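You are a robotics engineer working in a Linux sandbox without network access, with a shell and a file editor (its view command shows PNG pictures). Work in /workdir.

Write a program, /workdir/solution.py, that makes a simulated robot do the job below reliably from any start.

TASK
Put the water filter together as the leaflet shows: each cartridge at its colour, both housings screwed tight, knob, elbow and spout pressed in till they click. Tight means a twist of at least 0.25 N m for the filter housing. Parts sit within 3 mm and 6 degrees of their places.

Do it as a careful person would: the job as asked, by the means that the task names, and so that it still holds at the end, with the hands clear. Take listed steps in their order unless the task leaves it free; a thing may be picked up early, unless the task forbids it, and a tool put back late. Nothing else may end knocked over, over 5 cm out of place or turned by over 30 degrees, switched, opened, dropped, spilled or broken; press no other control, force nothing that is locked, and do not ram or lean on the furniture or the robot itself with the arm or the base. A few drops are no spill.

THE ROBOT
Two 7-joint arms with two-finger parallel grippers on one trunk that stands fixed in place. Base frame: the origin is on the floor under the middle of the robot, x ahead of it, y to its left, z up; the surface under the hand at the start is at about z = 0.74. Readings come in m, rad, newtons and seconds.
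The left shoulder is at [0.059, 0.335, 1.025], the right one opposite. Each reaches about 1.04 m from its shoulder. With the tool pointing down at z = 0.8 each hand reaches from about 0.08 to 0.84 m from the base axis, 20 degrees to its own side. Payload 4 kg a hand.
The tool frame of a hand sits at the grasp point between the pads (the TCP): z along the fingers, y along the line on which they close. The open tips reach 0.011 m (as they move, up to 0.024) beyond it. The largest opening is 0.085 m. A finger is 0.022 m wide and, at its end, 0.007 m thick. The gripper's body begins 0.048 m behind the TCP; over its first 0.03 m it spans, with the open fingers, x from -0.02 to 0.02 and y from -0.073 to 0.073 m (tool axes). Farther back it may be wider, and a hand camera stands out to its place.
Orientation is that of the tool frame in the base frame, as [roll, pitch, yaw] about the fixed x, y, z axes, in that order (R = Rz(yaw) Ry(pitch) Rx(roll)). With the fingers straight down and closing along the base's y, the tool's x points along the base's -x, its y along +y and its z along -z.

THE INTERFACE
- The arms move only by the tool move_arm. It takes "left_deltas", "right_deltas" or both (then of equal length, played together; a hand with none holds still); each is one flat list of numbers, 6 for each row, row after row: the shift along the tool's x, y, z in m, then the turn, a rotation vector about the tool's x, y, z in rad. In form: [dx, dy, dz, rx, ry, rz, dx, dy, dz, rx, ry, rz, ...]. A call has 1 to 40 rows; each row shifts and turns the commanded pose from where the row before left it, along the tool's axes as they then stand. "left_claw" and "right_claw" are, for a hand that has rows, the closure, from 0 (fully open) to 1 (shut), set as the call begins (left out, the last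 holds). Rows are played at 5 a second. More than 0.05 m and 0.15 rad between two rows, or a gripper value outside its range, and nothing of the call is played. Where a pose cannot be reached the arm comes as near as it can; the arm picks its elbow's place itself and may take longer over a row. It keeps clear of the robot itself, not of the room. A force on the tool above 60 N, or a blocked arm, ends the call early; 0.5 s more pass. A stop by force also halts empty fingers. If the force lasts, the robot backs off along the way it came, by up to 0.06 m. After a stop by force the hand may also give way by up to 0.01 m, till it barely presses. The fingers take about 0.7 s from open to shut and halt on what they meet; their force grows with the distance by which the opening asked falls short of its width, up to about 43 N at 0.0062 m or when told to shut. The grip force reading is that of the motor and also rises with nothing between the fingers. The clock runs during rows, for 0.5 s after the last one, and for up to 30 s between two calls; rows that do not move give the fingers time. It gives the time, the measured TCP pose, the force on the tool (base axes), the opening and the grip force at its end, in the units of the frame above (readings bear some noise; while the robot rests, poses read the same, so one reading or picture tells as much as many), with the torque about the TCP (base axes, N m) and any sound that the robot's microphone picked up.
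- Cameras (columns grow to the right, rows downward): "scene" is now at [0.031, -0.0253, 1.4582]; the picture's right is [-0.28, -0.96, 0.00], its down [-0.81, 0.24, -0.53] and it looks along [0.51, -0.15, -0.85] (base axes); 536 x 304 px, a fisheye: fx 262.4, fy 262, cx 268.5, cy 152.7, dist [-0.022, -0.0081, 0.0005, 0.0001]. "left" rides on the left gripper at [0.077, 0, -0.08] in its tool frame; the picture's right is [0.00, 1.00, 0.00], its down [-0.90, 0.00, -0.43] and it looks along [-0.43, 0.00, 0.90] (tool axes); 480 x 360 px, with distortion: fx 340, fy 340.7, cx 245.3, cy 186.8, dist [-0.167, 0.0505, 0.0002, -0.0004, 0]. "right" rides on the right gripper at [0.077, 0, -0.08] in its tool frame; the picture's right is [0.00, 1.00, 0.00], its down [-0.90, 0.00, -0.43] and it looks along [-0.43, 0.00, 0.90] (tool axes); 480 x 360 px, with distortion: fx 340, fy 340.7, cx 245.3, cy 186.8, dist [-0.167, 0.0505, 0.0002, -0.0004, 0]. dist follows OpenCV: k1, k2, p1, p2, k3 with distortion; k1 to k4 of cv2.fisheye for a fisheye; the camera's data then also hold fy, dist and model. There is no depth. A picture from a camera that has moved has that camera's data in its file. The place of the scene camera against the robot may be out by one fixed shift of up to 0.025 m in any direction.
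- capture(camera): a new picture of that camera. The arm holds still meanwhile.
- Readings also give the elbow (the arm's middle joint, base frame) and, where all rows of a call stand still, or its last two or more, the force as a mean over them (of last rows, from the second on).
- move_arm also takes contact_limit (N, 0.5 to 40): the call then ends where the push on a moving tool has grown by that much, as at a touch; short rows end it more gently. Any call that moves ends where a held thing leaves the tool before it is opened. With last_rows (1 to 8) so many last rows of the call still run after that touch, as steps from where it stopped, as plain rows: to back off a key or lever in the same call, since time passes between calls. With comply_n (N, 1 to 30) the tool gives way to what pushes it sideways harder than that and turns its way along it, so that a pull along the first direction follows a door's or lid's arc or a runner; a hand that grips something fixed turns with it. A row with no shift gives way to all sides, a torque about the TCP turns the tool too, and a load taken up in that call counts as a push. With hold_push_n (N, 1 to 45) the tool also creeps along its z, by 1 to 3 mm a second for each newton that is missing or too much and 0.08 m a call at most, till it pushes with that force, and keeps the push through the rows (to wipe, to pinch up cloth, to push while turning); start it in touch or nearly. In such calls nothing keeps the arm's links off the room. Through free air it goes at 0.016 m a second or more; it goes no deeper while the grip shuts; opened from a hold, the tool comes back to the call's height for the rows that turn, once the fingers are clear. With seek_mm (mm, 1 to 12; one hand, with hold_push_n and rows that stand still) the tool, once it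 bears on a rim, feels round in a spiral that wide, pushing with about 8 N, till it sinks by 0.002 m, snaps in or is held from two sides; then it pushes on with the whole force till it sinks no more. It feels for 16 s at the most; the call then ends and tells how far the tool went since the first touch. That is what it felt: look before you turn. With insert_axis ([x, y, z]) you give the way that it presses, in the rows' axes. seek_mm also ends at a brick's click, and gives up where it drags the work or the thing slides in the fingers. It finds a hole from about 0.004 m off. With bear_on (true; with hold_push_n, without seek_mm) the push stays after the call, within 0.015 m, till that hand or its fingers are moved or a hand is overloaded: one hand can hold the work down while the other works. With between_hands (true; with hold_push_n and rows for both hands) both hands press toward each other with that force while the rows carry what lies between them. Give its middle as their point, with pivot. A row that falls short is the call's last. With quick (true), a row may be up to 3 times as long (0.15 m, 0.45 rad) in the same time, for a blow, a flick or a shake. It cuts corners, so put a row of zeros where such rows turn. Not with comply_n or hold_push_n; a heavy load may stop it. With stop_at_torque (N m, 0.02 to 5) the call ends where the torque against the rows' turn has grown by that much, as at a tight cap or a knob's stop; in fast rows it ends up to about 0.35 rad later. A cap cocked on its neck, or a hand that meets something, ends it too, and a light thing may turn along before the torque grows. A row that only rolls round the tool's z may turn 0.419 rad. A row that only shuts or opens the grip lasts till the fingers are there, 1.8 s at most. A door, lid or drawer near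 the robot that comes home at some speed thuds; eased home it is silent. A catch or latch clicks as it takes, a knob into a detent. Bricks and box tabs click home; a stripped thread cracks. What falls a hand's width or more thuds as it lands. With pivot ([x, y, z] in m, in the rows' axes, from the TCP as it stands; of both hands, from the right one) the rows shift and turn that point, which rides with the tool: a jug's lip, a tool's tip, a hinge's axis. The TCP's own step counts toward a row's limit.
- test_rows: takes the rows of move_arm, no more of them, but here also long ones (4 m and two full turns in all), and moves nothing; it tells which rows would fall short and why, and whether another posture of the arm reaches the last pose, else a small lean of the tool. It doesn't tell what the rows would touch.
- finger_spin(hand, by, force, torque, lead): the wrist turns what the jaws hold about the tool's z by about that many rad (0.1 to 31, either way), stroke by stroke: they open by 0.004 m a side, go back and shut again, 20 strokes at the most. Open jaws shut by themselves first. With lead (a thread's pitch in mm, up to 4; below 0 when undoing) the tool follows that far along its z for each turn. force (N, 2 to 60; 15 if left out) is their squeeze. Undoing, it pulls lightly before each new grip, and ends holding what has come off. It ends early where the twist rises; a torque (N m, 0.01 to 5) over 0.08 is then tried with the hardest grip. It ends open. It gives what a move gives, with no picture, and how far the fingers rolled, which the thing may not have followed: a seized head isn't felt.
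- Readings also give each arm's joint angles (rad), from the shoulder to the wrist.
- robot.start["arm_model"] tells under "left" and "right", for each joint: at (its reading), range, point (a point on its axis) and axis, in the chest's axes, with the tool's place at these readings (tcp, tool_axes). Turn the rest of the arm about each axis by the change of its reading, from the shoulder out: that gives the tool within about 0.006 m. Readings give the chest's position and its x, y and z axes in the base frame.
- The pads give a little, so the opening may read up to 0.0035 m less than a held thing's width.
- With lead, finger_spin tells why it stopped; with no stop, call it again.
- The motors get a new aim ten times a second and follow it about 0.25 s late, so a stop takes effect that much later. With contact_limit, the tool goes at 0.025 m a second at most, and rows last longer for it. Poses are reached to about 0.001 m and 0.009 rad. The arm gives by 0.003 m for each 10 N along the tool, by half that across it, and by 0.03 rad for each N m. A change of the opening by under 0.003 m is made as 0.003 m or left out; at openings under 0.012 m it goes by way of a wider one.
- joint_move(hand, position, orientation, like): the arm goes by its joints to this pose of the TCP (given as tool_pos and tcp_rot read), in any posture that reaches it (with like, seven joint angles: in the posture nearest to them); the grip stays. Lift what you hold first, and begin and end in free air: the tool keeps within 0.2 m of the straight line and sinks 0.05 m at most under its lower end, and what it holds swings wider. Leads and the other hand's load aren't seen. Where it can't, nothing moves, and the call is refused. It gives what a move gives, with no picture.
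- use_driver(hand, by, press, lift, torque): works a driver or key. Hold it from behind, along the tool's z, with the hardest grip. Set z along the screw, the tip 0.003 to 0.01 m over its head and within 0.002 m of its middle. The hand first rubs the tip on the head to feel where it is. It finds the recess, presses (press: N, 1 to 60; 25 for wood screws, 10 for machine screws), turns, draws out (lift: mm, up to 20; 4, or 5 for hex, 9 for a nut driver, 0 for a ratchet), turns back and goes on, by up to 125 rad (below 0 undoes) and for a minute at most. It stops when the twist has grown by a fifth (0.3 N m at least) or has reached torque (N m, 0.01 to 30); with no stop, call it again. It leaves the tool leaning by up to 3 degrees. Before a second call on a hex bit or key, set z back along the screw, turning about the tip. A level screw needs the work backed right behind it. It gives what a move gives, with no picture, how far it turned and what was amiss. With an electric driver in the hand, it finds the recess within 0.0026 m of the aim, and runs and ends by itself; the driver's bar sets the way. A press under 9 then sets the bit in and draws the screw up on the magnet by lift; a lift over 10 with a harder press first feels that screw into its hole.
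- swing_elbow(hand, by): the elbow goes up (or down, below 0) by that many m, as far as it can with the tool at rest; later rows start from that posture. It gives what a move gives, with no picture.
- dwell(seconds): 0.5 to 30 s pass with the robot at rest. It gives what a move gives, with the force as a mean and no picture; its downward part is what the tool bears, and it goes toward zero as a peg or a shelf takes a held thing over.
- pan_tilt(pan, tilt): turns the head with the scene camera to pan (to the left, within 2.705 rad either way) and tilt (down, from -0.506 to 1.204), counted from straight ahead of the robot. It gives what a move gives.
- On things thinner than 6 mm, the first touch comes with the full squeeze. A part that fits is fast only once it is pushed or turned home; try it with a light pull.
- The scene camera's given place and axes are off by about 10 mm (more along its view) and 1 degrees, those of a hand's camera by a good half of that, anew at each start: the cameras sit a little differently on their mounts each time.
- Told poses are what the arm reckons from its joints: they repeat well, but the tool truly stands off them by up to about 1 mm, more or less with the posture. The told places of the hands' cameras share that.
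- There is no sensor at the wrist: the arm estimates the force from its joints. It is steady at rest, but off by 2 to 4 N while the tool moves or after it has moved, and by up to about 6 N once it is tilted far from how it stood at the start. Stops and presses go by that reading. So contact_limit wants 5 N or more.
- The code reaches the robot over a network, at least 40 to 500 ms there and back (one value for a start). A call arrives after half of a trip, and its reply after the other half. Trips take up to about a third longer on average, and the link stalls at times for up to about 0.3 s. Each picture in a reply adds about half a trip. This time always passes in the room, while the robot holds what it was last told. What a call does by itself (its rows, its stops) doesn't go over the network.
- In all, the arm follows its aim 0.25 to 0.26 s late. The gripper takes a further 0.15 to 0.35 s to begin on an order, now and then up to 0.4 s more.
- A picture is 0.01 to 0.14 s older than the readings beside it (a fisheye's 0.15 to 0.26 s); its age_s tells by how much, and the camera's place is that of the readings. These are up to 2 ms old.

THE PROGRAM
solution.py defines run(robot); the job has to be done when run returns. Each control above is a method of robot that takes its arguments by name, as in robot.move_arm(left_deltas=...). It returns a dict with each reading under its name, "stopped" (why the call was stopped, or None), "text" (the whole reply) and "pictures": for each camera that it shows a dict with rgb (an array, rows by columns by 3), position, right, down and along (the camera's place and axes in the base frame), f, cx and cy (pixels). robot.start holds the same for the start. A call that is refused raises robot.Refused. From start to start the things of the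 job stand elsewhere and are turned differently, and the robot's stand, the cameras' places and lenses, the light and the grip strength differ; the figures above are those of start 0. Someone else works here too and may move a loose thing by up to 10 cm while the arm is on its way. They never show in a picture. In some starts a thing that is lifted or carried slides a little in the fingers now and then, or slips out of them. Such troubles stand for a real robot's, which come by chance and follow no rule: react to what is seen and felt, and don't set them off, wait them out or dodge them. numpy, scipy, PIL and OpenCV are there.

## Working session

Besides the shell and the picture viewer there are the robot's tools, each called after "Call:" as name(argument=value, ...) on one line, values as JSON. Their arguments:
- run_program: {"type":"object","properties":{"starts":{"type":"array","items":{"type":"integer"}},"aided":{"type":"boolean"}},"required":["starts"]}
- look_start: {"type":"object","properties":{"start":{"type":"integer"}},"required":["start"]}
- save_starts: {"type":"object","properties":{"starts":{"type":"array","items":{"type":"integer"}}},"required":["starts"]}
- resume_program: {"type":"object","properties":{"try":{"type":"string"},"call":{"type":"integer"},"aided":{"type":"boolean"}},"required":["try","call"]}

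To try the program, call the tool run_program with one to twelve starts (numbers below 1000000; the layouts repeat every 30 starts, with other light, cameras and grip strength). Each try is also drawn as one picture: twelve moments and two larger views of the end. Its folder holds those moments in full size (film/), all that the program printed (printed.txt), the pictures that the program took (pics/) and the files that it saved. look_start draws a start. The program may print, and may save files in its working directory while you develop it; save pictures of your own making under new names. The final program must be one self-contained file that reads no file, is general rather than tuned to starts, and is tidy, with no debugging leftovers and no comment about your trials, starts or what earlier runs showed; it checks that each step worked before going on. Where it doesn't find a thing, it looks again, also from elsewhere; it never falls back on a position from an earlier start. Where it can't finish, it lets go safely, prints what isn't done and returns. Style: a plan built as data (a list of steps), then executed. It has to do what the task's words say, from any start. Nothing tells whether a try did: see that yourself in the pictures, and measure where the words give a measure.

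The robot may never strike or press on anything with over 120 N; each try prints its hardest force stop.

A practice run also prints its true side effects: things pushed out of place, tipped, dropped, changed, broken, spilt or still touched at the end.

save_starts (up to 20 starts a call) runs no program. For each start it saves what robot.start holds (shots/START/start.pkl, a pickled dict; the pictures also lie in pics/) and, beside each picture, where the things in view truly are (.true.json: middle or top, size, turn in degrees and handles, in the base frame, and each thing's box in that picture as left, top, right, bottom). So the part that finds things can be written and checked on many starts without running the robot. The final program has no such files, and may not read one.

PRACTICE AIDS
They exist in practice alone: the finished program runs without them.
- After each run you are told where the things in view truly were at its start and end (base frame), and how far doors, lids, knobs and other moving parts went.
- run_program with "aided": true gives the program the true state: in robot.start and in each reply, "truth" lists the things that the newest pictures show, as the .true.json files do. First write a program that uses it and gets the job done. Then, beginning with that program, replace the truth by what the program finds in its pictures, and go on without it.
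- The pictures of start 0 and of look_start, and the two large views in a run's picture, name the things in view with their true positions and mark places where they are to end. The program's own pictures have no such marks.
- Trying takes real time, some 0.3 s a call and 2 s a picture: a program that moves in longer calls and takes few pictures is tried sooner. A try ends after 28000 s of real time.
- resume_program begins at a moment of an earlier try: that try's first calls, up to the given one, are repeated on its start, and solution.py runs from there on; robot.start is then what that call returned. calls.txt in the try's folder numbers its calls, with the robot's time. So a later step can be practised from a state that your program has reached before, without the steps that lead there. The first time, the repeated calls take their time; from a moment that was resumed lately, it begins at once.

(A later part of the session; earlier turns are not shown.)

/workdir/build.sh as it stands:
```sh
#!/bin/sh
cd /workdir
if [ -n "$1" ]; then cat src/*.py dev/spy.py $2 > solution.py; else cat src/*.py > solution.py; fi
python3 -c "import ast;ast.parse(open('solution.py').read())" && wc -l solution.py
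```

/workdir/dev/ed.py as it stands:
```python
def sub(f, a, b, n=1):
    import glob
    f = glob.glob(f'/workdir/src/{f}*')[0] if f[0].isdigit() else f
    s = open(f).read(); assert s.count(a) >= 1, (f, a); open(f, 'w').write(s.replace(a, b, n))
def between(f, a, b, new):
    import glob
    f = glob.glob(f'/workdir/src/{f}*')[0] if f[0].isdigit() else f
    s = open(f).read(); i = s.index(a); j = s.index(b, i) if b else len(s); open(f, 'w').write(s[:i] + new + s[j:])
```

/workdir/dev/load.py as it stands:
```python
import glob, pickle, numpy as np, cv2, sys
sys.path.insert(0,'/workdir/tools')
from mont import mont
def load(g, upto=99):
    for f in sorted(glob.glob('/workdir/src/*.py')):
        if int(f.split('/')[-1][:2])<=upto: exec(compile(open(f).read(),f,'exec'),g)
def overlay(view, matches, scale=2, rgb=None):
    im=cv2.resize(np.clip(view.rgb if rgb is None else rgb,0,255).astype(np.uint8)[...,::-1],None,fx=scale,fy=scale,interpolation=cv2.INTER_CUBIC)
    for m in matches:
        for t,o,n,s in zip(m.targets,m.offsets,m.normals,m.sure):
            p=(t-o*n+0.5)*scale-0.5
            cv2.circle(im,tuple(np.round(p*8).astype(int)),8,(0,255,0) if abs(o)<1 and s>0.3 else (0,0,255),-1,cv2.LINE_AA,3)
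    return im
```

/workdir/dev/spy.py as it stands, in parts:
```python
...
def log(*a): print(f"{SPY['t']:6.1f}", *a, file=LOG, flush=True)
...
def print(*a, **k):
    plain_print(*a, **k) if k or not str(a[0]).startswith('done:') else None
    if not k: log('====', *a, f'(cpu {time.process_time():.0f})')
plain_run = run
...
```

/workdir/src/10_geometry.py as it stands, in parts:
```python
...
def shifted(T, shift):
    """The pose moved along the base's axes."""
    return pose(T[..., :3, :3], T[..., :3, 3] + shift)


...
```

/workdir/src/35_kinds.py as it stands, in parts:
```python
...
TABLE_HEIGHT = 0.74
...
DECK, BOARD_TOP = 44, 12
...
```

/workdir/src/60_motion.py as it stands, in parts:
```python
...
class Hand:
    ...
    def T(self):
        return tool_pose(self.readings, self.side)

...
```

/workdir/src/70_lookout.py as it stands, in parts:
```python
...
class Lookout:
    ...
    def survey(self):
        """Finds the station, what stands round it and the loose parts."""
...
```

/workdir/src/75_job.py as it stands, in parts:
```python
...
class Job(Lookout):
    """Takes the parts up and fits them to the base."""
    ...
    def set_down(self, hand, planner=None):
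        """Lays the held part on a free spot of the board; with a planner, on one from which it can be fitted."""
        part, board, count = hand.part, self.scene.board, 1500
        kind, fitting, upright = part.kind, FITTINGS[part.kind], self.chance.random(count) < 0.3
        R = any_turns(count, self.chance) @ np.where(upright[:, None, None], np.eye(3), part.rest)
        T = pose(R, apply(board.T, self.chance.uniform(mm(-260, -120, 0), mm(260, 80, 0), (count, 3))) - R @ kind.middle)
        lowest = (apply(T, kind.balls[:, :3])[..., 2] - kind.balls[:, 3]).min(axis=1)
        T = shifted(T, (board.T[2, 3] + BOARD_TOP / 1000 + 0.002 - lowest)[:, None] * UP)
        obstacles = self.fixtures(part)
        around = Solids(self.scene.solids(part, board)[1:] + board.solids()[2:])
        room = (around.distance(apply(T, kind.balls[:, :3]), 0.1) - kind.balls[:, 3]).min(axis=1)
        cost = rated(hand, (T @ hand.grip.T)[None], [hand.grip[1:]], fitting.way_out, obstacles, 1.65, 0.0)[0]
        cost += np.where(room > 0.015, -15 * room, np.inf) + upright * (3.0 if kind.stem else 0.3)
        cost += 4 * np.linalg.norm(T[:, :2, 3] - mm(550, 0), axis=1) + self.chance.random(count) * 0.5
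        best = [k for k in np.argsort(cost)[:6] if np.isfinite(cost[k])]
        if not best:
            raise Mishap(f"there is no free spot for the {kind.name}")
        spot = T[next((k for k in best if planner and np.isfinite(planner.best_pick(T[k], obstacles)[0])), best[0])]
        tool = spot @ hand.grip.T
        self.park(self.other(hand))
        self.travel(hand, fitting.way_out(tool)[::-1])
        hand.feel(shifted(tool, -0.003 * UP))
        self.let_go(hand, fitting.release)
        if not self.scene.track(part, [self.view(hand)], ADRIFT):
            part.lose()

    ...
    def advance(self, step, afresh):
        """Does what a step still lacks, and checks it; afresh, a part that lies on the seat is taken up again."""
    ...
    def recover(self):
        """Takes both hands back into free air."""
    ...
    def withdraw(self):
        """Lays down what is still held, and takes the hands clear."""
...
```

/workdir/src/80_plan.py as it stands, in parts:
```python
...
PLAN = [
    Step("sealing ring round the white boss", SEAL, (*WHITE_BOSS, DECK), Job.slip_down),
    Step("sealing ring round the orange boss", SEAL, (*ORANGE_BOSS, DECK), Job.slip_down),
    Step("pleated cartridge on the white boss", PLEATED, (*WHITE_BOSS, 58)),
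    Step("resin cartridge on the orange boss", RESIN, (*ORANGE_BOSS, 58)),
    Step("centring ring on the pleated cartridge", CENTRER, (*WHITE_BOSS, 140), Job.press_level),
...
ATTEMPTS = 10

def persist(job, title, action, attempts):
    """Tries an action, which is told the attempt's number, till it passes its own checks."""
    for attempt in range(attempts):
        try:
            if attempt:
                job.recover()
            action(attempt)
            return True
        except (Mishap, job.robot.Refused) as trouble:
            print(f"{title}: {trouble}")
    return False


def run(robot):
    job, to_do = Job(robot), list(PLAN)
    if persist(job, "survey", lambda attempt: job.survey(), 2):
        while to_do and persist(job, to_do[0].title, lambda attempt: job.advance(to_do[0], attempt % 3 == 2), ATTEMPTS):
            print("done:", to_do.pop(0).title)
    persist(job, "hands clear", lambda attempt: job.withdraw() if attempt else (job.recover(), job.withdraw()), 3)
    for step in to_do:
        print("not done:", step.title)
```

View /workdir/v/a.png

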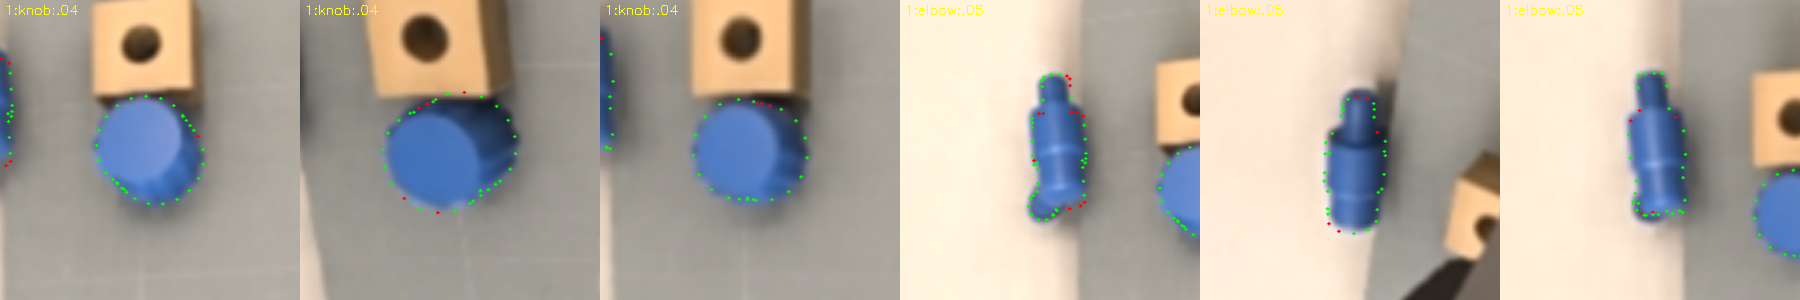

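```bash
cd /workdir/dev; export OMP_NUM_THREADS=1 OPENBLAS_NUM_THREADS=1; cat > /tmp/x.py <<'E'
from ed import *
between('80','def persist','','''def persist(job, title, action, attempts):
    """Tries an action, which is told the attempt's number, till it passes its own checks."""
    for attempt in range(attempts):
        try:
            job.recover()
            action(attempt)
            return True
        except (Mishap, job.robot.Refused, ValueError, IndexError) as trouble:
            print(f"{title}: {trouble}")
    return False


def run(robot):
    job, to_do = Job(robot), list(PLAN)
    if persist(job, "survey", lambda attempt: job.survey(), 2):
        while to_do and persist(job, to_do[0].title, lambda attempt: job.advance(to_do[0], attempt % 3 == 2), ATTEMPTS):
            print("done:", to_do.pop(0).title)
    persist(job, "hands clear", lambda attempt: job.withdraw(), 3)
    for step in to_do:
        print("not done:", step.title)
''')
sub('/workdir/dev/spy.py',"    if not k: log('====', *a,","    if sys.exc_info()[0] in (ValueError, IndexError, np.linalg.LinAlgError): log('CRASH', traceback.format_exc())\n    if not k: log('====', *a,")
sub('75',"next((k for k in best if planner","next((k for k in best if planner")
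sub('75',"np.argsort(cost)[:6] if","np.argsort(cost)[:12] if")
sub('75',"T = shifted(T, (board.T[2, 3] + BOARD_TOP / 1000","T = shifted(T, (TABLE_HEIGHT + BOARD_TOP / 1000")
E
python3 - < /tmp/x.py; timeout 570 python3 t3.py 2>&1 | sed -e 's/ w[0-9]* |/|/g' -e 's/ | /|/g' -e 's/| /|/g' | cut -c1-230
```

```text
sealing ring (14, 24); pleated cartridge (66, 24); resin cartridge (66, 24); centring ring (26, 24); filter housing (54, 24); valve knob (40, 24); inlet elbow (1900, 1); swan neck spout (608, 1); 1.623045705
 0|l 0/0 5.0|r 0/0 5.2|l 10/10 0.2|l 10/10 0.3|l 10/10 0.9|l 10/10 1.0|r 22/75 1.9|r 16/75 1.2|l 12/20 0.7|NONE inle any 0.9 right w42 [ 0.23  0.13 -0.97]|l 42/40 0.9 w8 t42
 1|r 0/0 4.9|r 0/0 5.0|r 0/0 0.2|r 21/45 1.0|r 20/20 1.1|r 10/10 0.8|r 10/10 0.9|l 25/75 1.3|l 10/10 1.0|l> 15/60 4.2|r 40/40 0.5 w8 t27
 2|r 0/0 5.0|r 0/0 5.0|r 0/0 0.2|r 10/10 0.3|r 0/0 0.8|r 10/10 0.9|r 22/75 1.6|l 21/60 0.8|l 10/10 0.8|l> 47/60 4.4|r 40/40 0.5 w8 t28
 3|r 0/0 5.1|r 0/0 5.1|r 0/0 0.3|r 16/45 0.6|r 0/0 0.8|r 30/30 1.2|r 10/10 1.0|l 10/10 1.0|l 10/10 0.7|l> 17/0 2.9|l 40/40 0.6 w8 t23
 4|r 0/0 4.8|r 0/0 4.9|r 0/0 0.2|r 10/10 0.2|r 2/20 0.7|r 10/10 0.8|l> 2/10 2.7|l 16/75 1.2|l 20/20 1.4|r 41/40 1.3|r 40/40 0.5 w8 t23
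 5|r 0/0 5.0|r 0/0 5.0|r 0/0 0.2|r 10/10 0.2|r 10/10 0.7|r 10/10 1.1|r 10/10 0.9|l 17/75 1.3|l 10/10 0.7|l> 1/0 4.8|r 40/40 0.5 w8 t21
 6|r 0/0 5.3|r 8/8 6.9|r 10/10 0.3|r 20/20 0.5|r 30/30 1.3|l 2/0 2.1|l 10/10 0.9|l 31/60 0.8|l 10/10 1.1|NONE inle any 1.0 left w42 [ 0.15  0.09 -0.98]|l 40/40 1.1 w8 t34
 7|r 0/0 4.9|r 0/0 5.6|r 10/10 0.2|r 10/10 0.2|r 20/20 1.0|l 20/20 0.9|l 31/60 1.7|l 17/75 1.5|l 10/10 0.6|NONE inle any 1.2 left w42 [ 0.16 -0.07 -0.98]|r 40/40 0.7 w8 t24
 8|l 4/4 6.4|r 0/0 5.6|l 20/20 0.5|r 45/45 0.5|l 20/20 1.0|r 20/20 1.0|r 16/75 0.9|r 24/60 1.0|r 0/0 0.5|r> 10/40 3.8|r 41/40 1.1 w8 t21
 9|r 0/0 4.9|r 0/0 5.3|r 10/10 0.2|r 10/10 0.2|r 9/10 0.9|r 20/20 1.1|r 17/75 1.1|l 15/75 1.2|l 10/10 0.7|l> 12/20 5.3|r 40/40 0.5 w8 t27
10|r 0/0 4.9|r 0/0 5.0|r 0/0 0.2|r 10/10 0.3|r 10/10 0.8|r 20/20 1.0|r 10/10 0.9|l 33/60 1.0|l 0/0 0.6|NONE inle any 1.5 left w42 [-0.03 -0.04 -1.  ]|r 41/40 0.5 w8 t30
11|r 0/0 4.9|r 0/0 5.0|r 10/10 0.2|r 10/10 0.2|r 10/10 0.7|r 20/20 0.8|r 20/20 1.0|l 17/75 1.1|l 10/10 0.7|NONE inle any 1.0 left w42 [ 0.09 -0.25 -0.96]|r 40/40 0.5 w8 t28
12|r 0/0 5.1|r 4/4 6.7|r 10/10 0.2|r 14/45 0.4|r 10/10 0.7|l 20/20 1.2|r 32/60 1.0|l 17/75 1.4|l 0/0 0.5|NONE inle any 1.6 left w42 [ 0.31 -0.56 -0.76]|l 40/40 1.1 w8 t20
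13|r 0/0 4.9|r 0/0 5.0|r 0/0 0.2|r 10/10 0.3|r 20/20 0.9|r 10/10 0.8|r 10/10 0.9|l 16/75 1.4|l 0/0 0.4|NONE inle any 2.0 left w17 [ 0.37  0.38 -0.85]|r 40/40 0.5 w8 t25
14|r 0/0 5.0|r 0/0 5.1|r 10/10 0.2|r 10/10 0.2|r 10/10 0.7|l 24/60 1.8|l 33/60 1.4|l 31/60 0.8|l 0/0 0.5|r 41/40 1.5|r 40/40 0.5 w8 t19
15|r 0/0 5.3|r 0/0 5.2|r 10/10 0.2|r 10/10 0.2|r 10/10 0.8|r 30/30 1.2|l 20/20 1.0|l 33/60 0.8|l 0/0 0.4|NONE inle any 0.8 left w17 [ 0.35  0.05 -0.94]|r 40/40 0.5 w8 t21
16|r 0/0 5.6|r 4/4 6.8|r 10/10 0.2|r 20/20 0.4|l 10/10 0.8|l 10/10 0.8|l 10/10 0.9|l 35/60 1.3|l 10/10 0.7|l> 15/0 3.9|l 40/40 1.1 w8 t23
17|r 0/0 4.9|r 0/0 5.2|r 10/10 0.2|r 10/10 0.3|r 10/10 0.8|l 20/20 1.0|l 20/20 1.0|l 23/60 0.9|l 10/10 0.7|l> 15/10 3.9|r 40/40 0.7 w8 t24
18|r 0/0 5.0|r 0/0 5.2|r 10/10 0.2|r 10/10 0.2|r 16/30 0.9|r 20/20 1.0|r 20/20 1.0|l 10/10 0.9|l 0/0 0.4|NONE inle any 1.4 left w42 [ 0.33 -0.23 -0.92]|r 40/40 0.5 w8 t25
19|r 0/0 5.0|r 0/0 5.2|r 10/10 0.2|r 10/10 0.2|r 20/20 0.9|r 30/30 1.1|l 20/20 1.0|l 1/90 1.6|l 10/10 0.7|l> 15/0 3.9|r 40/40 0.5 w8 t22
20|r 0/0 5.1|r 0/0 5.2|r 0/0 0.3|r 10/10 0.3|r 24/10 0.9|l 10/10 0.8|r 10/10 1.0|l 31/60 1.0|l 10/10 0.7|NONE inle any 1.5 left w42 [ 0.07  0.01 -1.  ]|l 40/40 0.5 w8 t26
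21|r 0/0 5.0|r 0/0 5.2|r 10/10 0.2|r 10/10 0.2|r 10/10 0.8|r 10/10 0.8|r 32/60 0.9|l 15/75 0.9|l 10/10 1.2|l 17/10 3.4|r 40/40 0.5 w8 t31
22|r 0/0 5.1|r 0/0 5.7|r 10/10 0.2|r 11/45 0.4|r 10/10 0.8|r 10/10 1.2|l 10/10 0.9|l 32/60 1.3|l 0/0 0.4|NONE inle any 0.9 left w17 [ 0.22  0.32 -0.92]|r 40/40 0.7 w8 t34
23|l 4/4 6.4|r 0/0 5.6|l 20/20 0.4|l 14/45 0.4|l 20/20 0.9|r 20/20 0.9|r 30/30 1.3|r 36/60 1.3|r 10/10 0.5|r> 14/20 2.9|r 41/40 0.8 w8 t18
24|r 0/0 5.1|r 0/0 5.0|r 0/0 0.3|r 10/10 0.3|r 0/0 0.8|r 10/10 0.8|r 10/10 1.0|l 17/75 1.8|l 10/10 0.9|NONE inle any 3.1 right w17 [-0.03  0.52 -0.85]|l 40/40 0.6 w8 t29
25|r 0/0 4.9|r 0/0 4.9|r 0/0 0.2|NONE resi any 1.7 right w34 [-0.02 -0.04 -1.  ]|r 10/10 0.8|r 20/20 0.9|r 22/75 1.5|l 18/75 1.1|l 10/10 0.7|l> 1/0 5.1|r 40/40 0.5 w8 t25
26|r 0/0 5.1|r 0/0 5.3|r 10/10 0.2|r 10/10 0.2|r 10/10 0.9|r 20/20 1.0|r 20/20 1.1|l 21/75 1.6|l 10/10 0.5|r 39/40 1.6|r 40/40 0.5 w8 t19
27|l 4/4 6.4|r 0/0 5.6|l 20/20 0.5|l 18/45 0.6|l 20/20 1.0|l 19/30 1.2|r 30/30 1.3|r 17/75 1.1|r 10/10 0.5|NONE inle any 1.3 right w42 [ 0.2   0.01 -0.98]|r 41/40 1.1 w8 t23
28|l 0/0 5.0|r 0/0 5.2|l 10/10 0.2|l 10/10 0.3|l 10/10 0.7|r 10/10 0.7|r 20/20 1.1|r 15/90 3.2|r 0/0 0.5|r> 5/0 3.1|l 42/40 0.9 w8 t26
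29|r 0/0 5.0|r 0/0 5.2|r 10/10 0.2|r 10/10 0.2|r 16/20 0.8|l 10/10 0.8|r 12/75 1.6|l 23/75 1.4|l 10/10 0.7|NONE inle any 1.4 left w42 [ 0.04 -0.   -1.  ]|r 41/40 0.5 w8 t30
```

```bash
cd /workdir; export OMP_NUM_THREADS=1 OPENBLAS_NUM_THREADS=1; ./build.sh dev; timeout 560 python3 dev/dry2.py 6 25 2>&1 | tail
```

```text
2255 solution.py
end 915.5 calls 462 pics 133 cpu 43
25 t 915 calls 329
end 900.4 calls 457 pics 136 cpu 64
6 t 900 calls 321
```

Call:
run_program(starts=[180,183,186,188,194,199,205,207,184,193], aided=true)

```text
start 180: the program ran to its end; ended at 732 s after 306 calls; force stops 0; side effects: filter ring1 is still touched; picture: runs/019_start180/film.png
truly, at the start (base frame, m): sealing ring middle [0.551, 0.265, 0.761], turned -90.0 degrees; pleated cartridge middle [0.636, 0.18, 0.798], turned -90.0 degrees; centring ring middle [0.715, 0.182, 0.756], turned -145.0 degrees; sealing ring middle [0.551, 0.18, 0.761], turned -90.0 degrees; resin cartridge middle [0.7, 0.266, 0.798], turned 177.0 degrees; centring ring middle [0.47, 0.261, 0.744], turned 160.0 degrees; filter housing middle [0.765, -0.171, 0.777], turned 170.0 degrees; filter housing middle [0.736, -0.255, 0.777], turned -123.0 degrees; swan neck spout middle [0.626, -0.2, 0.817], turned -90.0 degrees; inlet elbow middle [0.571, -0.169, 0.76], turned 39.0 degrees; valve knob middle [0.489, -0.262, 0.756], turned -42.0 degrees; filter base middle [0.661, 0.01, 0.784], turned -90.0 degrees; filter parts board middle [0.641, 0.01, 0.754], turned -90.0 degrees
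truly, at the end (base frame, m): sealing ring middle [0.674, 0.055, 0.786], turned -96.0 degrees; pleated cartridge middle [0.672, 0.057, 0.894], turned 70.0 degrees; centring ring middle [0.674, 0.056, 0.802], turned -171.0 degrees; sealing ring middle [0.674, -0.035, 0.786], turned -93.0 degrees; resin cartridge middle [0.674, -0.035, 0.844], turned 172.0 degrees; centring ring middle [0.671, 0.057, 0.934], turned 20.0 degrees; filter housing middle [0.765, -0.17, 0.777], turned 170.0 degrees; filter housing middle [0.736, -0.255, 0.777], turned -123.0 degrees; swan neck spout middle [0.63, -0.202, 0.816], turned -81.0 degrees; inlet elbow middle [0.571, -0.169, 0.76], turned 39.0 degrees; valve knob middle [0.489, -0.262, 0.756], turned -44.0 degrees; filter base middle [0.661, 0.01, 0.784], turned -90.0 degrees; filter parts board middle [0.641, 0.01, 0.754], turned -90.0 degrees; water filter leaflet middle [0.914, 0.05, 0.873], turned -91.0 degrees
centring ring on the pleated cartridge: the centring ring is not home
centring ring on the pleated cartridge: the centring ring did not go in
centring ring on the pleated cartridge: the centring ring is not at its seat
centring ring on the pleated cartridge: the centring ring did not go in
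centring ring on the pleated cartridge: the centring ring did not go in
centring ring on the pleated cartridge: there is no free spot for the centring ring
centring ring on the pleated cartridge: the centring ring did not go in
centring ring on the pleated cartridge: the centring ring did not go in
centring ring on the pleated cartridge: there is no free spot for the centring ring
centring ring on the pleated cartridge: the centring ring did not go in
hands clear: there is no free spot for the centring ring
hands clear: there is no free spot for the centring ring
hands clear: there is no free spot for the centring ring
not done: centring ring on the pleated cartridge
not done: centring ring on the resin cartridge
not done: housing screwed over the pleated cartridge
not done: housing screwed over the resin cartridge
not done: knob clicked onto the valve
not done: elbow clicked into the blue port
not done: spout clicked into the chrome port
end 732.4 calls 306 pics 106 cpu 168

start 183: the program ran to its end; ended at 2029 s after 748 calls; force stops 0; side effects: none; picture: runs/019_start183/film.png
truly, at the start (base frame, m): sealing ring middle [0.749, -0.315, 0.761], turned 90.0 degrees; pleated cartridge middle [0.64, -0.257, 0.798], turned 2.0 degrees; centring ring middle [0.533, -0.264, 0.756], turned -25.0 degrees; sealing ring middle [0.749, -0.23, 0.761], turned 90.0 degrees; resin cartridge middle [0.68, -0.397, 0.781], turned 165.0 degrees; centring ring middle [0.867, -0.191, 0.744], turned 99.0 degrees; filter housing middle [0.574, 0.115, 0.808], turned 90.0 degrees; filter housing middle [0.574, 0.2, 0.808], turned 90.0 degrees; swan neck spout middle [0.674, 0.15, 0.817], turned 90.0 degrees; inlet elbow middle [0.791, 0.16, 0.755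], turned 82.0 degrees; valve knob middle [0.763, 0.221, 0.762], turned -154.0 degrees; water filter leaflet middle [0.394, -0.06, 0.873], turned 90.0 degrees; teal t-shirt middle [0.543, -0.529, 0.776], its own corners (two of the hem, then the upper outer ends) [[0.539, -0.45, 0.745], [0.547, -0.522, 0.745], [0.444, -0.578, 0.745], [0.62, -0.474, 0.745]], the middle of its top edge [0.519, -0.613, 0.749], 21% lying open; ironing tray middle [0.534, -0.526, 0.755], turned 180.0 degrees; filter base middle [0.639, -0.06, 0.784], turned 90.0 degrees
truly, at the end (base frame, m): sealing ring middle [0.606, -0.107, 0.786], turned 151.0 degrees; pleated cartridge middle [0.606, -0.107, 0.844], turned 17.0 degrees; centring ring middle [0.607, -0.107, 0.885], turned -51.0 degrees; sealing ring middle [0.607, -0.017, 0.786], turned 167.0 degrees; resin cartridge middle [0.589, -0.264, 0.77], turned 174.0 degrees; centring ring middle [0.587, -0.309, 0.773], turned 11.0 degrees; filter housing middle [0.574, 0.115, 0.808], turned 90.0 degrees; filter housing middle [0.574, 0.2, 0.808], turned 90.0 degrees; swan neck spout middle [0.672, 0.152, 0.816], turned 96.0 degrees; teal t-shirt middle [0.543, -0.529, 0.776], its own corners (two of the hem, then the upper outer ends) [[0.539, -0.45, 0.745], [0.547, -0.522, 0.745], [0.444, -0.578, 0.745], [0.62, -0.474, 0.745]], the middle of its top edge [0.519, -0.613, 0.749], 21% lying open; ironing tray middle [0.534, -0.526, 0.755], turned 180.0 degrees
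sealing ring round the white boss: the sealing ring is not home
sealing ring round the white boss: the left hand met something on its way to the sealing ring
sealing ring round the white boss: the sealing ring is not home
sealing ring round the orange boss: the right arm was stopped: stopped in row 3 (right hand): the arm was blocked (hand on something outside); the commanded pose is now the measured one
sealing ring round the orange boss: the right hand closed to 0 mm, not to 6 mm
centring ring on the resin cartridge: the centring ring is not home
centring ring on the resin cartridge: the centring ring did not go in
centring ring on the resin cartridge: the centring ring is not where it was
centring ring on the resin cartridge: there is no way to grip the centring ring
centring ring on the resin cartridge: the centring ring was not found
centring ring on the resin cartridge: the centring ring was not found
centring ring on the resin cartridge: there is no way to grip the centring ring
centring ring on the resin cartridge: there is no way to grip the centring ring
centring ring on the resin cartridge: there is no way to grip the centring ring
centring ring on the resin cartridge: there is no way to grip the centring ring
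not done: centring ring on the resin cartridge
not done: housing screwed over the pleated cartridge
not done: housing screwed over the resin cartridge
not done: knob clicked onto the valve
not done: elbow clicked into the blue port
not done: spout clicked into the chrome port
end 2028.7 calls 748 pics 286 cpu 324

start 186: the program ran to its end; ended at 1729 s after 744 calls; force stops 0; side effects: none; picture: runs/019_start186/film.png
truly, at the start (base frame, m): sealing ring middle [0.749, -0.165, 0.761], turned 90.0 degrees; pleated cartridge middle [0.664, -0.08, 0.798], turned 90.0 degrees; centring ring middle [0.499, -0.217, 0.744], turned 23.0 degrees; sealing ring middle [0.749, -0.08, 0.761], turned 90.0 degrees; resin cartridge middle [0.689, -0.133, 0.798], turned 80.0 degrees; centring ring middle [0.844, -0.195, 0.744], turned -134.0 degrees; filter housing middle [0.574, 0.265, 0.808], turned 90.0 degrees; filter housing middle [0.539, 0.346, 0.777], turned 172.0 degrees; swan neck spout middle [0.674, 0.3, 0.817], turned 90.0 degrees; inlet elbow middle [0.721, 0.259, 0.76], turned -1.0 degrees; valve knob middle [0.823, 0.365, 0.75], turned 1.0 degrees; teal t-shirt middle [0.543, -0.378, 0.776], its own corners (two of the hem, then the upper outer ends) [[0.539, -0.299, 0.745], [0.547, -0.371, 0.745], [0.445, -0.427, 0.745], [0.62, -0.323, 0.745]], the middle of its top edge [0.52, -0.462, 0.749], 21% lying open; ironing tray middle [0.534, -0.375, 0.755], turned 180.0 degrees; water filter leaflet middle [0.389, 0.074, 0.873], turned 90.0 degrees; filter base middle [0.639, 0.09, 0.784], turned 90.0 degrees; filter parts board middle [0.659, 0.09, 0.754], turned 90.0 degrees
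truly, at the end (base frame, m): sealing ring middle [0.626, 0.045, 0.786], turned 100.0 degrees; pleated cartridge middle [0.626, 0.046, 0.844], turned 81.0 degrees; centring ring middle [0.628, 0.135, 0.884], turned 81.0 degrees; resin cartridge middle [0.627, 0.135, 0.844], turned 65.0 degrees; centring ring middle [0.626, 0.046, 0.884], turned -120.0 degrees; filter housing middle [0.626, 0.045, 0.844], turned -12.0 degrees; filter housing middle [0.628, 0.135, 0.844], turned 6.0 degrees; swan neck spout middle [0.669, 0.303, 0.816], turned 99.0 degrees; inlet elbow middle [0.634, -0.167, 0.76], turned 79.0 degrees; valve knob middle [0.669, 0.195, 0.8], turned -69.0 degrees; teal t-shirt middle [0.543, -0.378, 0.776], its own corners (two of the hem, then the upper outer ends) [[0.539, -0.299, 0.745], [0.547, -0.371, 0.745], [0.445, -0.427, 0.745], [0.62, -0.323, 0.745]], the middle of its top edge [0.52, -0.462, 0.749], 21% lying open; ironing tray middle [0.534, -0.375, 0.755], turned 180.0 degrees
sealing ring round the orange boss: the sealing ring has shifted in the fingers
elbow clicked into the blue port: the left hand closed to 32 mm, not to 42 mm
elbow clicked into the blue port: the left hand closed to 32 mm, not to 42 mm
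elbow clicked into the blue port: the right hand closed to 0 mm, not to 15 mm
elbow clicked into the blue port: the right hand closed to 0 mm, not to 15 mm
elbow clicked into the blue port: the inlet elbow cannot be made out in the fingers
elbow clicked into the blue port: the left hand closed to 0 mm, not to 15 mm
elbow clicked into the blue port: the left hand closed to 0 mm, not to 15 mm
elbow clicked into the blue port: the left hand closed to 0 mm, not to 15 mm
elbow clicked into the blue port: the right hand met something on its way to the inlet elbow
elbow clicked into the blue port: the right hand met something on its way to the inlet elbow
not done: elbow clicked into the blue port
not done: spout clicked into the chrome port
end 1729.4 calls 744 pics 195 cpu 324

start 188: the program ran to its end; ended at 1438 s after 534 calls; force stops 0; side effects: none; picture: runs/019_start188/film.png
truly, at the start (base frame, m): sealing ring middle [0.601, 0.215, 0.761], turned -90.0 degrees; pleated cartridge middle [0.731, 0.137, 0.798], turned -70.0 degrees; centring ring middle [0.8, 0.237, 0.756], turned -53.0 degrees; sealing ring middle [0.601, 0.13, 0.761], turned -90.0 degrees; resin cartridge middle [0.686, 0.215, 0.798], turned -90.0 degrees; centring ring middle [0.486, -0.109, 0.744], turned 101.0 degrees; filter housing middle [0.75, -0.216, 0.777], turned -114.0 degrees; filter housing middle [0.867, -0.327, 0.772], turned -88.0 degrees; swan neck spout middle [0.676, -0.25, 0.817], turned -90.0 degrees; inlet elbow middle [0.636, -0.226, 0.76], turned -71.0 degrees; valve knob middle [0.575, -0.265, 0.762], turned -1.0 degrees; filter base middle [0.711, -0.04, 0.784], turned -90.0 degrees; filter parts board middle [0.691, -0.04, 0.754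], turned -90.0 degrees
truly, at the end (base frame, m): sealing ring middle [0.723, 0.005, 0.786], turned -53.0 degrees; pleated cartridge middle [0.724, 0.005, 0.844], turned -50.0 degrees; centring ring middle [0.724, 0.005, 0.885], turned -64.0 degrees; sealing ring middle [0.723, -0.085, 0.786], turned 79.0 degrees; resin cartridge middle [0.789, -0.107, 0.788], turned -163.0 degrees; centring ring middle [0.751, -0.098, 0.808], turned 59.0 degrees; filter housing middle [0.751, -0.216, 0.777], turned -114.0 degrees; filter housing middle [0.868, -0.327, 0.772], turned -88.0 degrees; swan neck spout middle [0.678, -0.252, 0.816], turned -85.0 degrees; inlet elbow middle [0.636, -0.226, 0.76], turned -71.0 degrees; valve knob middle [0.575, -0.265, 0.762], turned -1.0 degrees
sealing ring round the white boss: the sealing ring has shifted in the fingers
sealing ring round the white boss: the sealing ring has shifted in the fingers
centring ring on the pleated cartridge: the centring ring is not home
centring ring on the resin cartridge: the centring ring is not home
centring ring on the resin cartridge: the centring ring is not at its seat
centring ring on the resin cartridge: there is no way to grip the centring ring
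centring ring on the resin cartridge: the right hand met something on its way to the centring ring
centring ring on the resin cartridge: the centring ring is not at its seat
centring ring on the resin cartridge: the centring ring is not where it was
centring ring on the resin cartridge: the centring ring is not where it was
centring ring on the resin cartridge: the centring ring is not where it was
centring ring on the resin cartridge: the centring ring is not where it was
centring ring on the resin cartridge: the centring ring is not where it was
not done: centring ring on the resin cartridge
not done: housing screwed over the pleated cartridge
not done: housing screwed over the resin cartridge
not done: knob clicked onto the valve
not done: elbow clicked into the blue port
not done: spout clicked into the chrome port
end 1437.3 calls 534 pics 190 cpu 224

start 194: the program ran to its end; ended at 1513 s after 666 calls; force stops 0; side effects: none; picture: runs/019_start194/film.png
truly, at the start (base frame, m): sealing ring middle [0.749, -0.265, 0.761], turned 90.0 degrees; pleated cartridge middle [0.65, -0.208, 0.798], turned -65.0 degrees; centring ring middle [0.562, -0.301, 0.756], turned -174.0 degrees; sealing ring middle [0.749, -0.18, 0.761], turned 90.0 degrees; resin cartridge middle [0.639, -0.301, 0.798], turned -35.0 degrees; centring ring middle [0.801, 0.05, 0.755], turned 44.0 degrees; filter housing middle [0.568, 0.175, 0.777], turned 149.0 degrees; filter housing middle [0.545, 0.28, 0.776], turned 161.0 degrees; swan neck spout middle [0.674, 0.2, 0.817], turned 90.0 degrees; inlet elbow middle [0.754, 0.172, 0.776], turned 90.0 degrees; valve knob middle [0.718, 0.242, 0.762], turned 12.0 degrees; water filter leaflet middle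 [0.395, -0.014, 0.873], turned 90.0 degrees; filter base middle [0.639, -0.01, 0.784], turned 90.0 degrees; filter parts board middle [0.659, -0.01, 0.754], turned 90.0 degrees; teal t-shirt middle [0.543, -0.478, 0.776], its own corners (two of the hem, then the upper outer ends) [[0.539, -0.399, 0.745], [0.547, -0.471, 0.745], [0.445, -0.527, 0.745], [0.62, -0.423, 0.745]], the middle of its top edge [0.52, -0.562, 0.749], 21% lying open
truly, at the end (base frame, m): sealing ring middle [0.623, -0.054, 0.786], turned 127.0 degrees; pleated cartridge middle [0.623, -0.054, 0.844], turned -76.0 degrees; centring ring middle [0.623, -0.054, 0.884], turned 124.0 degrees; sealing ring middle [0.628, 0.035, 0.786], turned 122.0 degrees; resin cartridge middle [0.628, 0.036, 0.844], turned -58.0 degrees; centring ring middle [0.628, 0.036, 0.886], turned -48.0 degrees; filter housing middle [0.628, 0.036, 0.844], turned -6.0 degrees; filter housing middle [0.623, -0.054, 0.844], turned -21.0 degrees; swan neck spout middle [0.619, 0.117, 0.85], turned 99.0 degrees; inlet elbow middle [0.62, -0.122, 0.808], turned 88.0 degrees; valve knob middle [0.671, 0.093, 0.8], turned 45.0 degrees; teal t-shirt middle [0.543, -0.478, 0.776], its own corners (two of the hem, then the upper outer ends) [[0.539, -0.399, 0.745], [0.547, -0.471, 0.745], [0.445, -0.527, 0.745], [0.62, -0.423, 0.745]], the middle of its top edge [0.52, -0.562, 0.749], 21% lying open; ironing tray middle [0.534, -0.475, 0.755], turned 180.0 degrees
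centring ring on the resin cartridge: the centring ring has shifted in the fingers
centring ring on the resin cartridge: the centring ring is not home
spout clicked into the chrome port: the swan neck spout is not home
spout clicked into the chrome port: the swan neck spout is not home
spout clicked into the chrome port: the swan neck spout is not home
spout clicked into the chrome port: the swan neck spout is not home
spout clicked into the chrome port: the swan neck spout is not home
spout clicked into the chrome port: the swan neck spout is not home
spout clicked into the chrome port: the swan neck spout is not home
spout clicked into the chrome port: the swan neck spout is not home
spout clicked into the chrome port: the swan neck spout is not home
spout clicked into the chrome port: the swan neck spout is not home
not done: spout clicked into the chrome port
end 1512.5 calls 666 pics 179 cpu 291

start 199: the program ran to its end; ended at 1839 s after 766 calls; force stops 0; side effects: none; picture: runs/019_start199/film.png
truly, at the start (base frame, m): sealing ring middle [0.749, -0.265, 0.761], turned 90.0 degrees; pleated cartridge middle [0.606, -0.222, 0.798], turned 5.0 degrees; centring ring middle [0.819, -0.345, 0.744], turned 109.0 degrees; sealing ring middle [0.749, -0.18, 0.761], turned 90.0 degrees; resin cartridge middle [0.613, -0.278, 0.798], turned -159.0 degrees; centring ring middle [0.863, -0.1, 0.744], turned 153.0 degrees; filter housing middle [0.574, 0.165, 0.808], turned 90.0 degrees; filter housing middle [0.476, 0.234, 0.767], turned -156.0 degrees; swan neck spout middle [0.674, 0.2, 0.817], turned 90.0 degrees; inlet elbow middle [0.713, 0.189, 0.76], turned 76.0 degrees; valve knob middle [0.775, 0.233, 0.762], turned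 13.0 degrees; water filter leaflet middle [0.392, -0.019, 0.873], turned 92.0 degrees; filter base middle [0.639, -0.01, 0.784], turned 90.0 degrees; teal t-shirt middle [0.543, -0.478, 0.776], its own corners (two of the hem, then the upper outer ends) [[0.539, -0.399, 0.745], [0.547, -0.471, 0.745], [0.445, -0.527, 0.745], [0.62, -0.423, 0.745]], the middle of its top edge [0.52, -0.562, 0.749], 21% lying open; filter parts board middle [0.659, -0.01, 0.754], turned 90.0 degrees; ironing tray middle [0.534, -0.475, 0.755], turned 180.0 degrees
truly, at the end (base frame, m): sealing ring middle [0.623, -0.054, 0.786], turned 133.0 degrees; pleated cartridge middle [0.622, -0.055, 0.844], turned -22.0 degrees; centring ring middle [0.622, -0.054, 0.884], turned 116.0 degrees; sealing ring middle [0.627, 0.035, 0.786], turned 113.0 degrees; resin cartridge middle [0.627, 0.035, 0.844], turned -179.0 degrees; centring ring middle [0.628, 0.036, 0.884], turned 152.0 degrees; filter housing middle [0.622, -0.055, 0.844], turned 53.0 degrees; filter housing middle [0.627, 0.035, 0.844], turned 123.0 degrees; swan neck spout middle [0.623, 0.117, 0.85], turned 88.0 degrees; inlet elbow middle [0.619, -0.123, 0.808], turned 85.0 degrees; valve knob middle [0.67, 0.093, 0.8], turned -49.0 degrees; teal t-shirt middle [0.543, -0.478, 0.776], its own corners (two of the hem, then the upper outer ends) [[0.539, -0.399, 0.745], [0.547, -0.471, 0.745], [0.445, -0.527, 0.745], [0.62, -0.423, 0.745]], the middle of its top edge [0.52, -0.562, 0.749], 21% lying open; ironing tray middle [0.534, -0.475, 0.755], turned 180.0 degrees
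centring ring on the pleated cartridge: the centring ring is not home
centring ring on the pleated cartridge: the centring ring is not home
centring ring on the pleated cartridge: the centring ring did not go in
elbow clicked into the blue port: the left hand met something on its way to the inlet elbow
elbow clicked into the blue port: the left hand met something on its way to the inlet elbow
elbow clicked into the blue port: the left hand met something on its way to the inlet elbow
elbow clicked into the blue port: the left hand met something on its way to the inlet elbow
elbow clicked into the blue port: the left hand met something on its way to the inlet elbow
elbow clicked into the blue port: the left hand met something on its way to the inlet elbow
elbow clicked into the blue port: the left hand met something on its way to the inlet elbow
elbow clicked into the blue port: the left hand met something on its way to the inlet elbow
end 1839.0 calls 766 pics 203 cpu 306

start 205: the program ran to its end; ended at 1045 s after 534 calls; force stops 0; side effects: none; picture: runs/019_start205/film.png
truly, at the start (base frame, m): sealing ring middle [0.749, -0.365, 0.761], turned 90.0 degrees; pleated cartridge middle [0.664, -0.28, 0.798], turned 90.0 degrees; centring ring middle [0.609, -0.385, 0.756], turned -79.0 degrees; sealing ring middle [0.749, -0.28, 0.761], turned 90.0 degrees; resin cartridge middle [0.673, -0.447, 0.782], turned 69.0 degrees; centring ring middle [0.779, -0.163, 0.756], turned -153.0 degrees; filter housing middle [0.56, 0.076, 0.777], turned -120.0 degrees; filter housing middle [0.557, 0.18, 0.777], turned -134.0 degrees; swan neck spout middle [0.674, 0.1, 0.817], turned 90.0 degrees; inlet elbow middle [0.716, 0.071,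 0.76], turned 82.0 degrees; valve knob middle [0.713, 0.164, 0.762], turned -67.0 degrees; water filter leaflet middle [0.389, -0.133, 0.873], turned 89.0 degrees; filter base middle [0.639, -0.11, 0.784], turned 90.0 degrees; filter parts board middle [0.659, -0.11, 0.754], turned 90.0 degrees; teal t-shirt middle [0.543, -0.579, 0.776], its own corners (two of the hem, then the upper outer ends) [[0.539, -0.5, 0.745], [0.547, -0.572, 0.745], [0.444, -0.628, 0.745], [0.62, -0.525, 0.745]], the middle of its top edge [0.519, -0.663, 0.749], 21% lying open; ironing tray middle [0.534, -0.576, 0.755], turned 180.0 degrees
truly, at the end (base frame, m): sealing ring middle [0.627, -0.156, 0.786], turned 151.0 degrees; pleated cartridge middle [0.628, -0.155, 0.844], turned 111.0 degrees; centring ring middle [0.628, -0.155, 0.884], turned -24.0 degrees; resin cartridge middle [0.628, -0.065, 0.844], turned 134.0 degrees; centring ring middle [0.779, -0.163, 0.756], turned -153.0 degrees; filter housing middle [0.56, 0.076, 0.777], turned -120.0 degrees; filter housing middle [0.557, 0.181, 0.777], turned -135.0 degrees; swan neck spout middle [0.673, 0.102, 0.816], turned 95.0 degrees; teal t-shirt middle [0.543, -0.579, 0.776], its own corners (two of the hem, then the upper outer ends) [[0.539, -0.5, 0.745], [0.547, -0.572, 0.745], [0.444, -0.628, 0.745], [0.62, -0.525, 0.745]], the middle of its top edge [0.519, -0.663, 0.749], 21% lying open; ironing tray middle [0.534, -0.576, 0.755], turned 180.0 degrees
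centring ring on the pleated cartridge: the centring ring slipped out of the fingers
centring ring on the pleated cartridge: the centring ring is not home
centring ring on the pleated cartridge: the centring ring is not home
centring ring on the pleated cartridge: the centring ring is not home
centring ring on the pleated cartridge: the centring ring is not home
centring ring on the pleated cartridge: the centring ring is not home
centring ring on the pleated cartridge: the centring ring is not home
centring ring on the pleated cartridge: the centring ring is not home
centring ring on the pleated cartridge: the centring ring is not home
centring ring on the pleated cartridge: the centring ring is not home
not done: centring ring on the pleated cartridge
not done: centring ring on the resin cartridge
not done: housing screwed over the pleated cartridge
not done: housing screwed over the resin cartridge
not done: knob clicked onto the valve
not done: elbow clicked into the blue port
not done: spout clicked into the chrome port
end 1044.5 calls 534 pics 191 cpu 253

start 207: the program ran to its end; ended at 2399 s after 1568 calls; force stops 0; side effects: none; picture: runs/019_start207/film.png
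truly, at the start (base frame, m): sealing ring middle [0.601, 0.215, 0.761], turned -90.0 degrees; pleated cartridge middle [0.716, 0.163, 0.798], turned -63.0 degrees; centring ring middle [0.61, 0.291, 0.744], turned -26.0 degrees; sealing ring middle [0.601, 0.13, 0.761], turned -90.0 degrees; resin cartridge middle [0.726, 0.297, 0.782], turned 13.0 degrees; centring ring middle [0.808, 0.264, 0.754], turned -88.0 degrees; filter housing middle [0.776, -0.215, 0.808], turned -90.0 degrees; filter housing middle [0.774, -0.284, 0.777], turned -97.0 degrees; swan neck spout middle [0.676, -0.25, 0.817], turned -90.0 degrees; inlet elbow middle [0.534, -0.239, 0.757], turned 174.0 degrees; valve knob middle [0.621, -0.276, 0.762], turned -170.0 degrees; filter base middle [0.711, -0.04, 0.784], turned -90.0 degrees; filter parts board middle [0.691, -0.04, 0.754], turned -90.0 degrees; teal t-shirt middle [0.806, 0.429, 0.776], its own corners (two of the hem, then the upper outer ends) [[0.811, 0.35, 0.745], [0.803, 0.422, 0.745], [0.905, 0.478, 0.745], [0.73, 0.374, 0.745]], the middle of its top edge [0.83, 0.513, 0.749], 21% lying open
truly, at the end (base frame, m): sealing ring middle [0.726, 0.005, 0.786], turned 9.0 degrees; pleated cartridge middle [0.726, 0.004, 0.844], turned -36.0 degrees; centring ring middle [0.726, 0.003, 0.885], turned -114.0 degrees; sealing ring middle [0.72, -0.086, 0.786], turned -97.0 degrees; resin cartridge middle [0.72, -0.086, 0.844], turned -49.0 degrees; centring ring middle [0.72, -0.086, 0.885], turned -158.0 degrees; filter housing middle [0.726, 0.004, 0.844], turned -69.0 degrees; filter housing middle [0.72, -0.085, 0.844], turned 61.0 degrees; swan neck spout middle [0.723, -0.167, 0.85], turned -94.0 degrees; inlet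 elbow middle [0.731, 0.072, 0.808], turned -96.0 degrees; valve knob middle [0.676, -0.143, 0.8], turned -135.0 degrees
sealing ring round the white boss: the sealing ring has shifted in the fingers
sealing ring round the white boss: the sealing ring has shifted in the fingers
sealing ring round the white boss: the sealing ring is not where it was
sealing ring round the white boss: the sealing ring has shifted in the fingers
sealing ring round the white boss: the sealing ring has shifted in the fingers
housing screwed over the resin cartridge: the filter housing is not home
elbow clicked into the blue port: the inlet elbow slipped out of the fingers
end 2398.6 calls 1568 pics 172 cpu 325

start 184: the program ran to its end; ended at 1796 s after 957 calls; force stops 0; side effects: none; picture: runs/019_start184/film.png
truly, at the start (base frame, m): sealing ring middle [0.749, -0.315, 0.761], turned 90.0 degrees; pleated cartridge middle [0.646, -0.228, 0.798], turned -177.0 degrees; centring ring middle [0.502, -0.336, 0.75], turned 90.0 degrees; sealing ring middle [0.749, -0.23, 0.761], turned 90.0 degrees; resin cartridge middle [0.641, -0.302, 0.798], turned 92.0 degrees; centring ring middle [0.537, -0.161, 0.756], turned 19.0 degrees; filter housing middle [0.596, 0.128, 0.777], turned 85.0 degrees; filter housing middle [0.562, 0.226, 0.776], turned 43.0 degrees; swan neck spout middle [0.674, 0.15, 0.817], turned 90.0 degrees; inlet elbow middle [0.754, 0.122, 0.776], turned 90.0 degrees; valve knob middle [0.823, 0.157, 0.75], turned 97.0 degrees; water filter leaflet middle [0.383, -0.051, 0.873], turned 90.0 degrees; filter base middle [0.639, -0.06, 0.784], turned 90.0 degrees; filter parts board middle [0.659, -0.06, 0.754], turned 90.0 degrees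; teal t-shirt middle [0.543, -0.528, 0.776], its own corners (two of the hem, then the upper outer ends) [[0.539, -0.449, 0.745], [0.547, -0.521, 0.745], [0.445, -0.577, 0.745], [0.62, -0.473, 0.745]], the middle of its top edge [0.52, -0.612, 0.749], 21% lying open; ironing tray middle [0.534, -0.525, 0.755], turned 180.0 degrees
truly, at the end (base frame, m): sealing ring middle [0.628, -0.104, 0.786], turned 147.0 degrees; pleated cartridge middle [0.627, -0.106, 0.844], turned -176.0 degrees; centring ring middle [0.628, -0.105, 0.884], turned 1.0 degrees; sealing ring middle [0.629, -0.015, 0.786], turned 145.0 degrees; resin cartridge middle [0.629, -0.015, 0.844], turned 118.0 degrees; centring ring middle [0.629, -0.015, 0.884], turned -14.0 degrees; filter housing middle [0.629, -0.015, 0.844], turned 74.0 degrees; filter housing middle [0.627, -0.105, 0.844], turned -86.0 degrees; swan neck spout middle [0.621, 0.067, 0.85], turned 91.0 degrees; inlet elbow middle [0.626, -0.173, 0.808], turned 91.0 degrees; valve knob middle [0.67, 0.044, 0.8], turned 106.0 degrees; teal t-shirt middle [0.543, -0.528, 0.776], its own corners (two of the hem, then the upper outer ends) [[0.539, -0.449, 0.745], [0.547, -0.521, 0.745], [0.445, -0.577, 0.745], [0.62, -0.473, 0.745]], the middle of its top edge [0.52, -0.612, 0.749], 21% lying open; ironing tray middle [0.534, -0.525, 0.755], turned 180.0 degrees
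resin cartridge on the orange boss: the resin cartridge slipped out of the fingers
centring ring on the pleated cartridge: the centring ring is not home
centring ring on the pleated cartridge: the centring ring is not home
centring ring on the pleated cartridge: the centring ring is not home
centring ring on the pleated cartridge: the centring ring is not home
centring ring on the pleated cartridge: the centring ring is not home
housing screwed over the pleated cartridge: the filter housing slipped out of the fingers
knob clicked onto the valve: the valve knob slipped out of the fingers
knob clicked onto the valve: the valve knob is not where it was
end 1796.2 calls 957 pics 227 cpu 336

start 193: the program ran to its end; ended at 1158 s after 588 calls; force stops 0; side effects: none; picture: runs/019_start193/film.png
truly, at the start (base frame, m): sealing ring middle [0.749, -0.315, 0.761], turned 90.0 degrees; pleated cartridge middle [0.674, -0.249, 0.798], turned -151.0 degrees; centring ring middle [0.822, -0.392, 0.744], turned 103.0 degrees; sealing ring middle [0.749, -0.23, 0.761], turned 90.0 degrees; resin cartridge middle [0.616, -0.303, 0.798], turned -72.0 degrees; centring ring middle [0.557, -0.298, 0.756], turned -77.0 degrees; filter housing middle [0.574, 0.115, 0.808], turned 90.0 degrees; filter housing middle [0.532, 0.19, 0.776], turned 55.0 degrees; swan neck spout middle [0.674, 0.15, 0.817], turned 90.0 degrees; inlet elbow middle [0.825, 0.115, 0.748], turned 127.0 degrees; valve knob middle [0.723, 0.214, 0.762], turned 58.0 degrees; water filter leaflet middle [0.394, -0.06, 0.873], turned 90.0 degrees; filter base middle [0.639, -0.06, 0.784], turned 90.0 degrees; filter parts board middle [0.659, -0.06, 0.754], turned 90.0 degrees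; teal t-shirt middle [0.543, -0.528, 0.776], its own corners (two of the hem, then the upper outer ends) [[0.539, -0.449, 0.745], [0.547, -0.521, 0.745], [0.445, -0.577, 0.745], [0.62, -0.473, 0.745]], the middle of its top edge [0.52, -0.612, 0.749], 21% lying open; ironing tray middle [0.534, -0.525, 0.755], turned 180.0 degrees
truly, at the end (base frame, m): sealing ring middle [0.625, -0.107, 0.786], turned 136.0 degrees; pleated cartridge middle [0.626, -0.107, 0.844], turned -134.0 degrees; centring ring middle [0.626, -0.107, 0.887], turned 116.0 degrees; sealing ring middle [0.623, -0.017, 0.786], turned 158.0 degrees; resin cartridge middle [0.623, -0.017, 0.844], turned 11.0 degrees; centring ring middle [0.557, -0.298, 0.756], turned -77.0 degrees; filter housing middle [0.574, 0.114, 0.808], turned 90.0 degrees; filter housing middle [0.531, 0.189, 0.776], turned 56.0 degrees; swan neck spout middle [0.672, 0.152, 0.816], turned 97.0 degrees; inlet elbow middle [0.825, 0.115, 0.748], turned 127.0 degrees; valve knob middle [0.723, 0.214, 0.762], turned 58.0 degrees; teal t-shirt middle [0.543, -0.528, 0.776], its own corners (two of the hem, then the upper outer ends) [[0.539, -0.449, 0.745], [0.547, -0.521, 0.745], [0.445, -0.577, 0.745], [0.62, -0.473, 0.745]], the middle of its top edge [0.52, -0.612, 0.749], 21% lying open; ironing tray middle [0.534, -0.525, 0.755], turned 180.0 degrees
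sealing ring round the orange boss: the sealing ring is not home
centring ring on the pleated cartridge: the centring ring is not home
centring ring on the pleated cartridge: the centring ring is not home
centring ring on the pleated cartridge: the centring ring is not home
centring ring on the pleated cartridge: the centring ring is not home
centring ring on the pleated cartridge: the centring ring is not home
centring ring on the pleated cartridge: the centring ring is not home
centring ring on the pleated cartridge: the centring ring is not home
centring ring on the pleated cartridge: the centring ring is not home
centring ring on the pleated cartridge: the centring ring is not home
centring ring on the pleated cartridge: the centring ring is not home
not done: centring ring on the pleated cartridge
not done: centring ring on the resin cartridge
not done: housing screwed over the pleated cartridge
not done: housing screwed over the resin cartridge
not done: knob clicked onto the valve
not done: elbow clicked into the blue port
not done: spout clicked into the chrome port
end 1158.0 calls 588 pics 207 cpu 272
```

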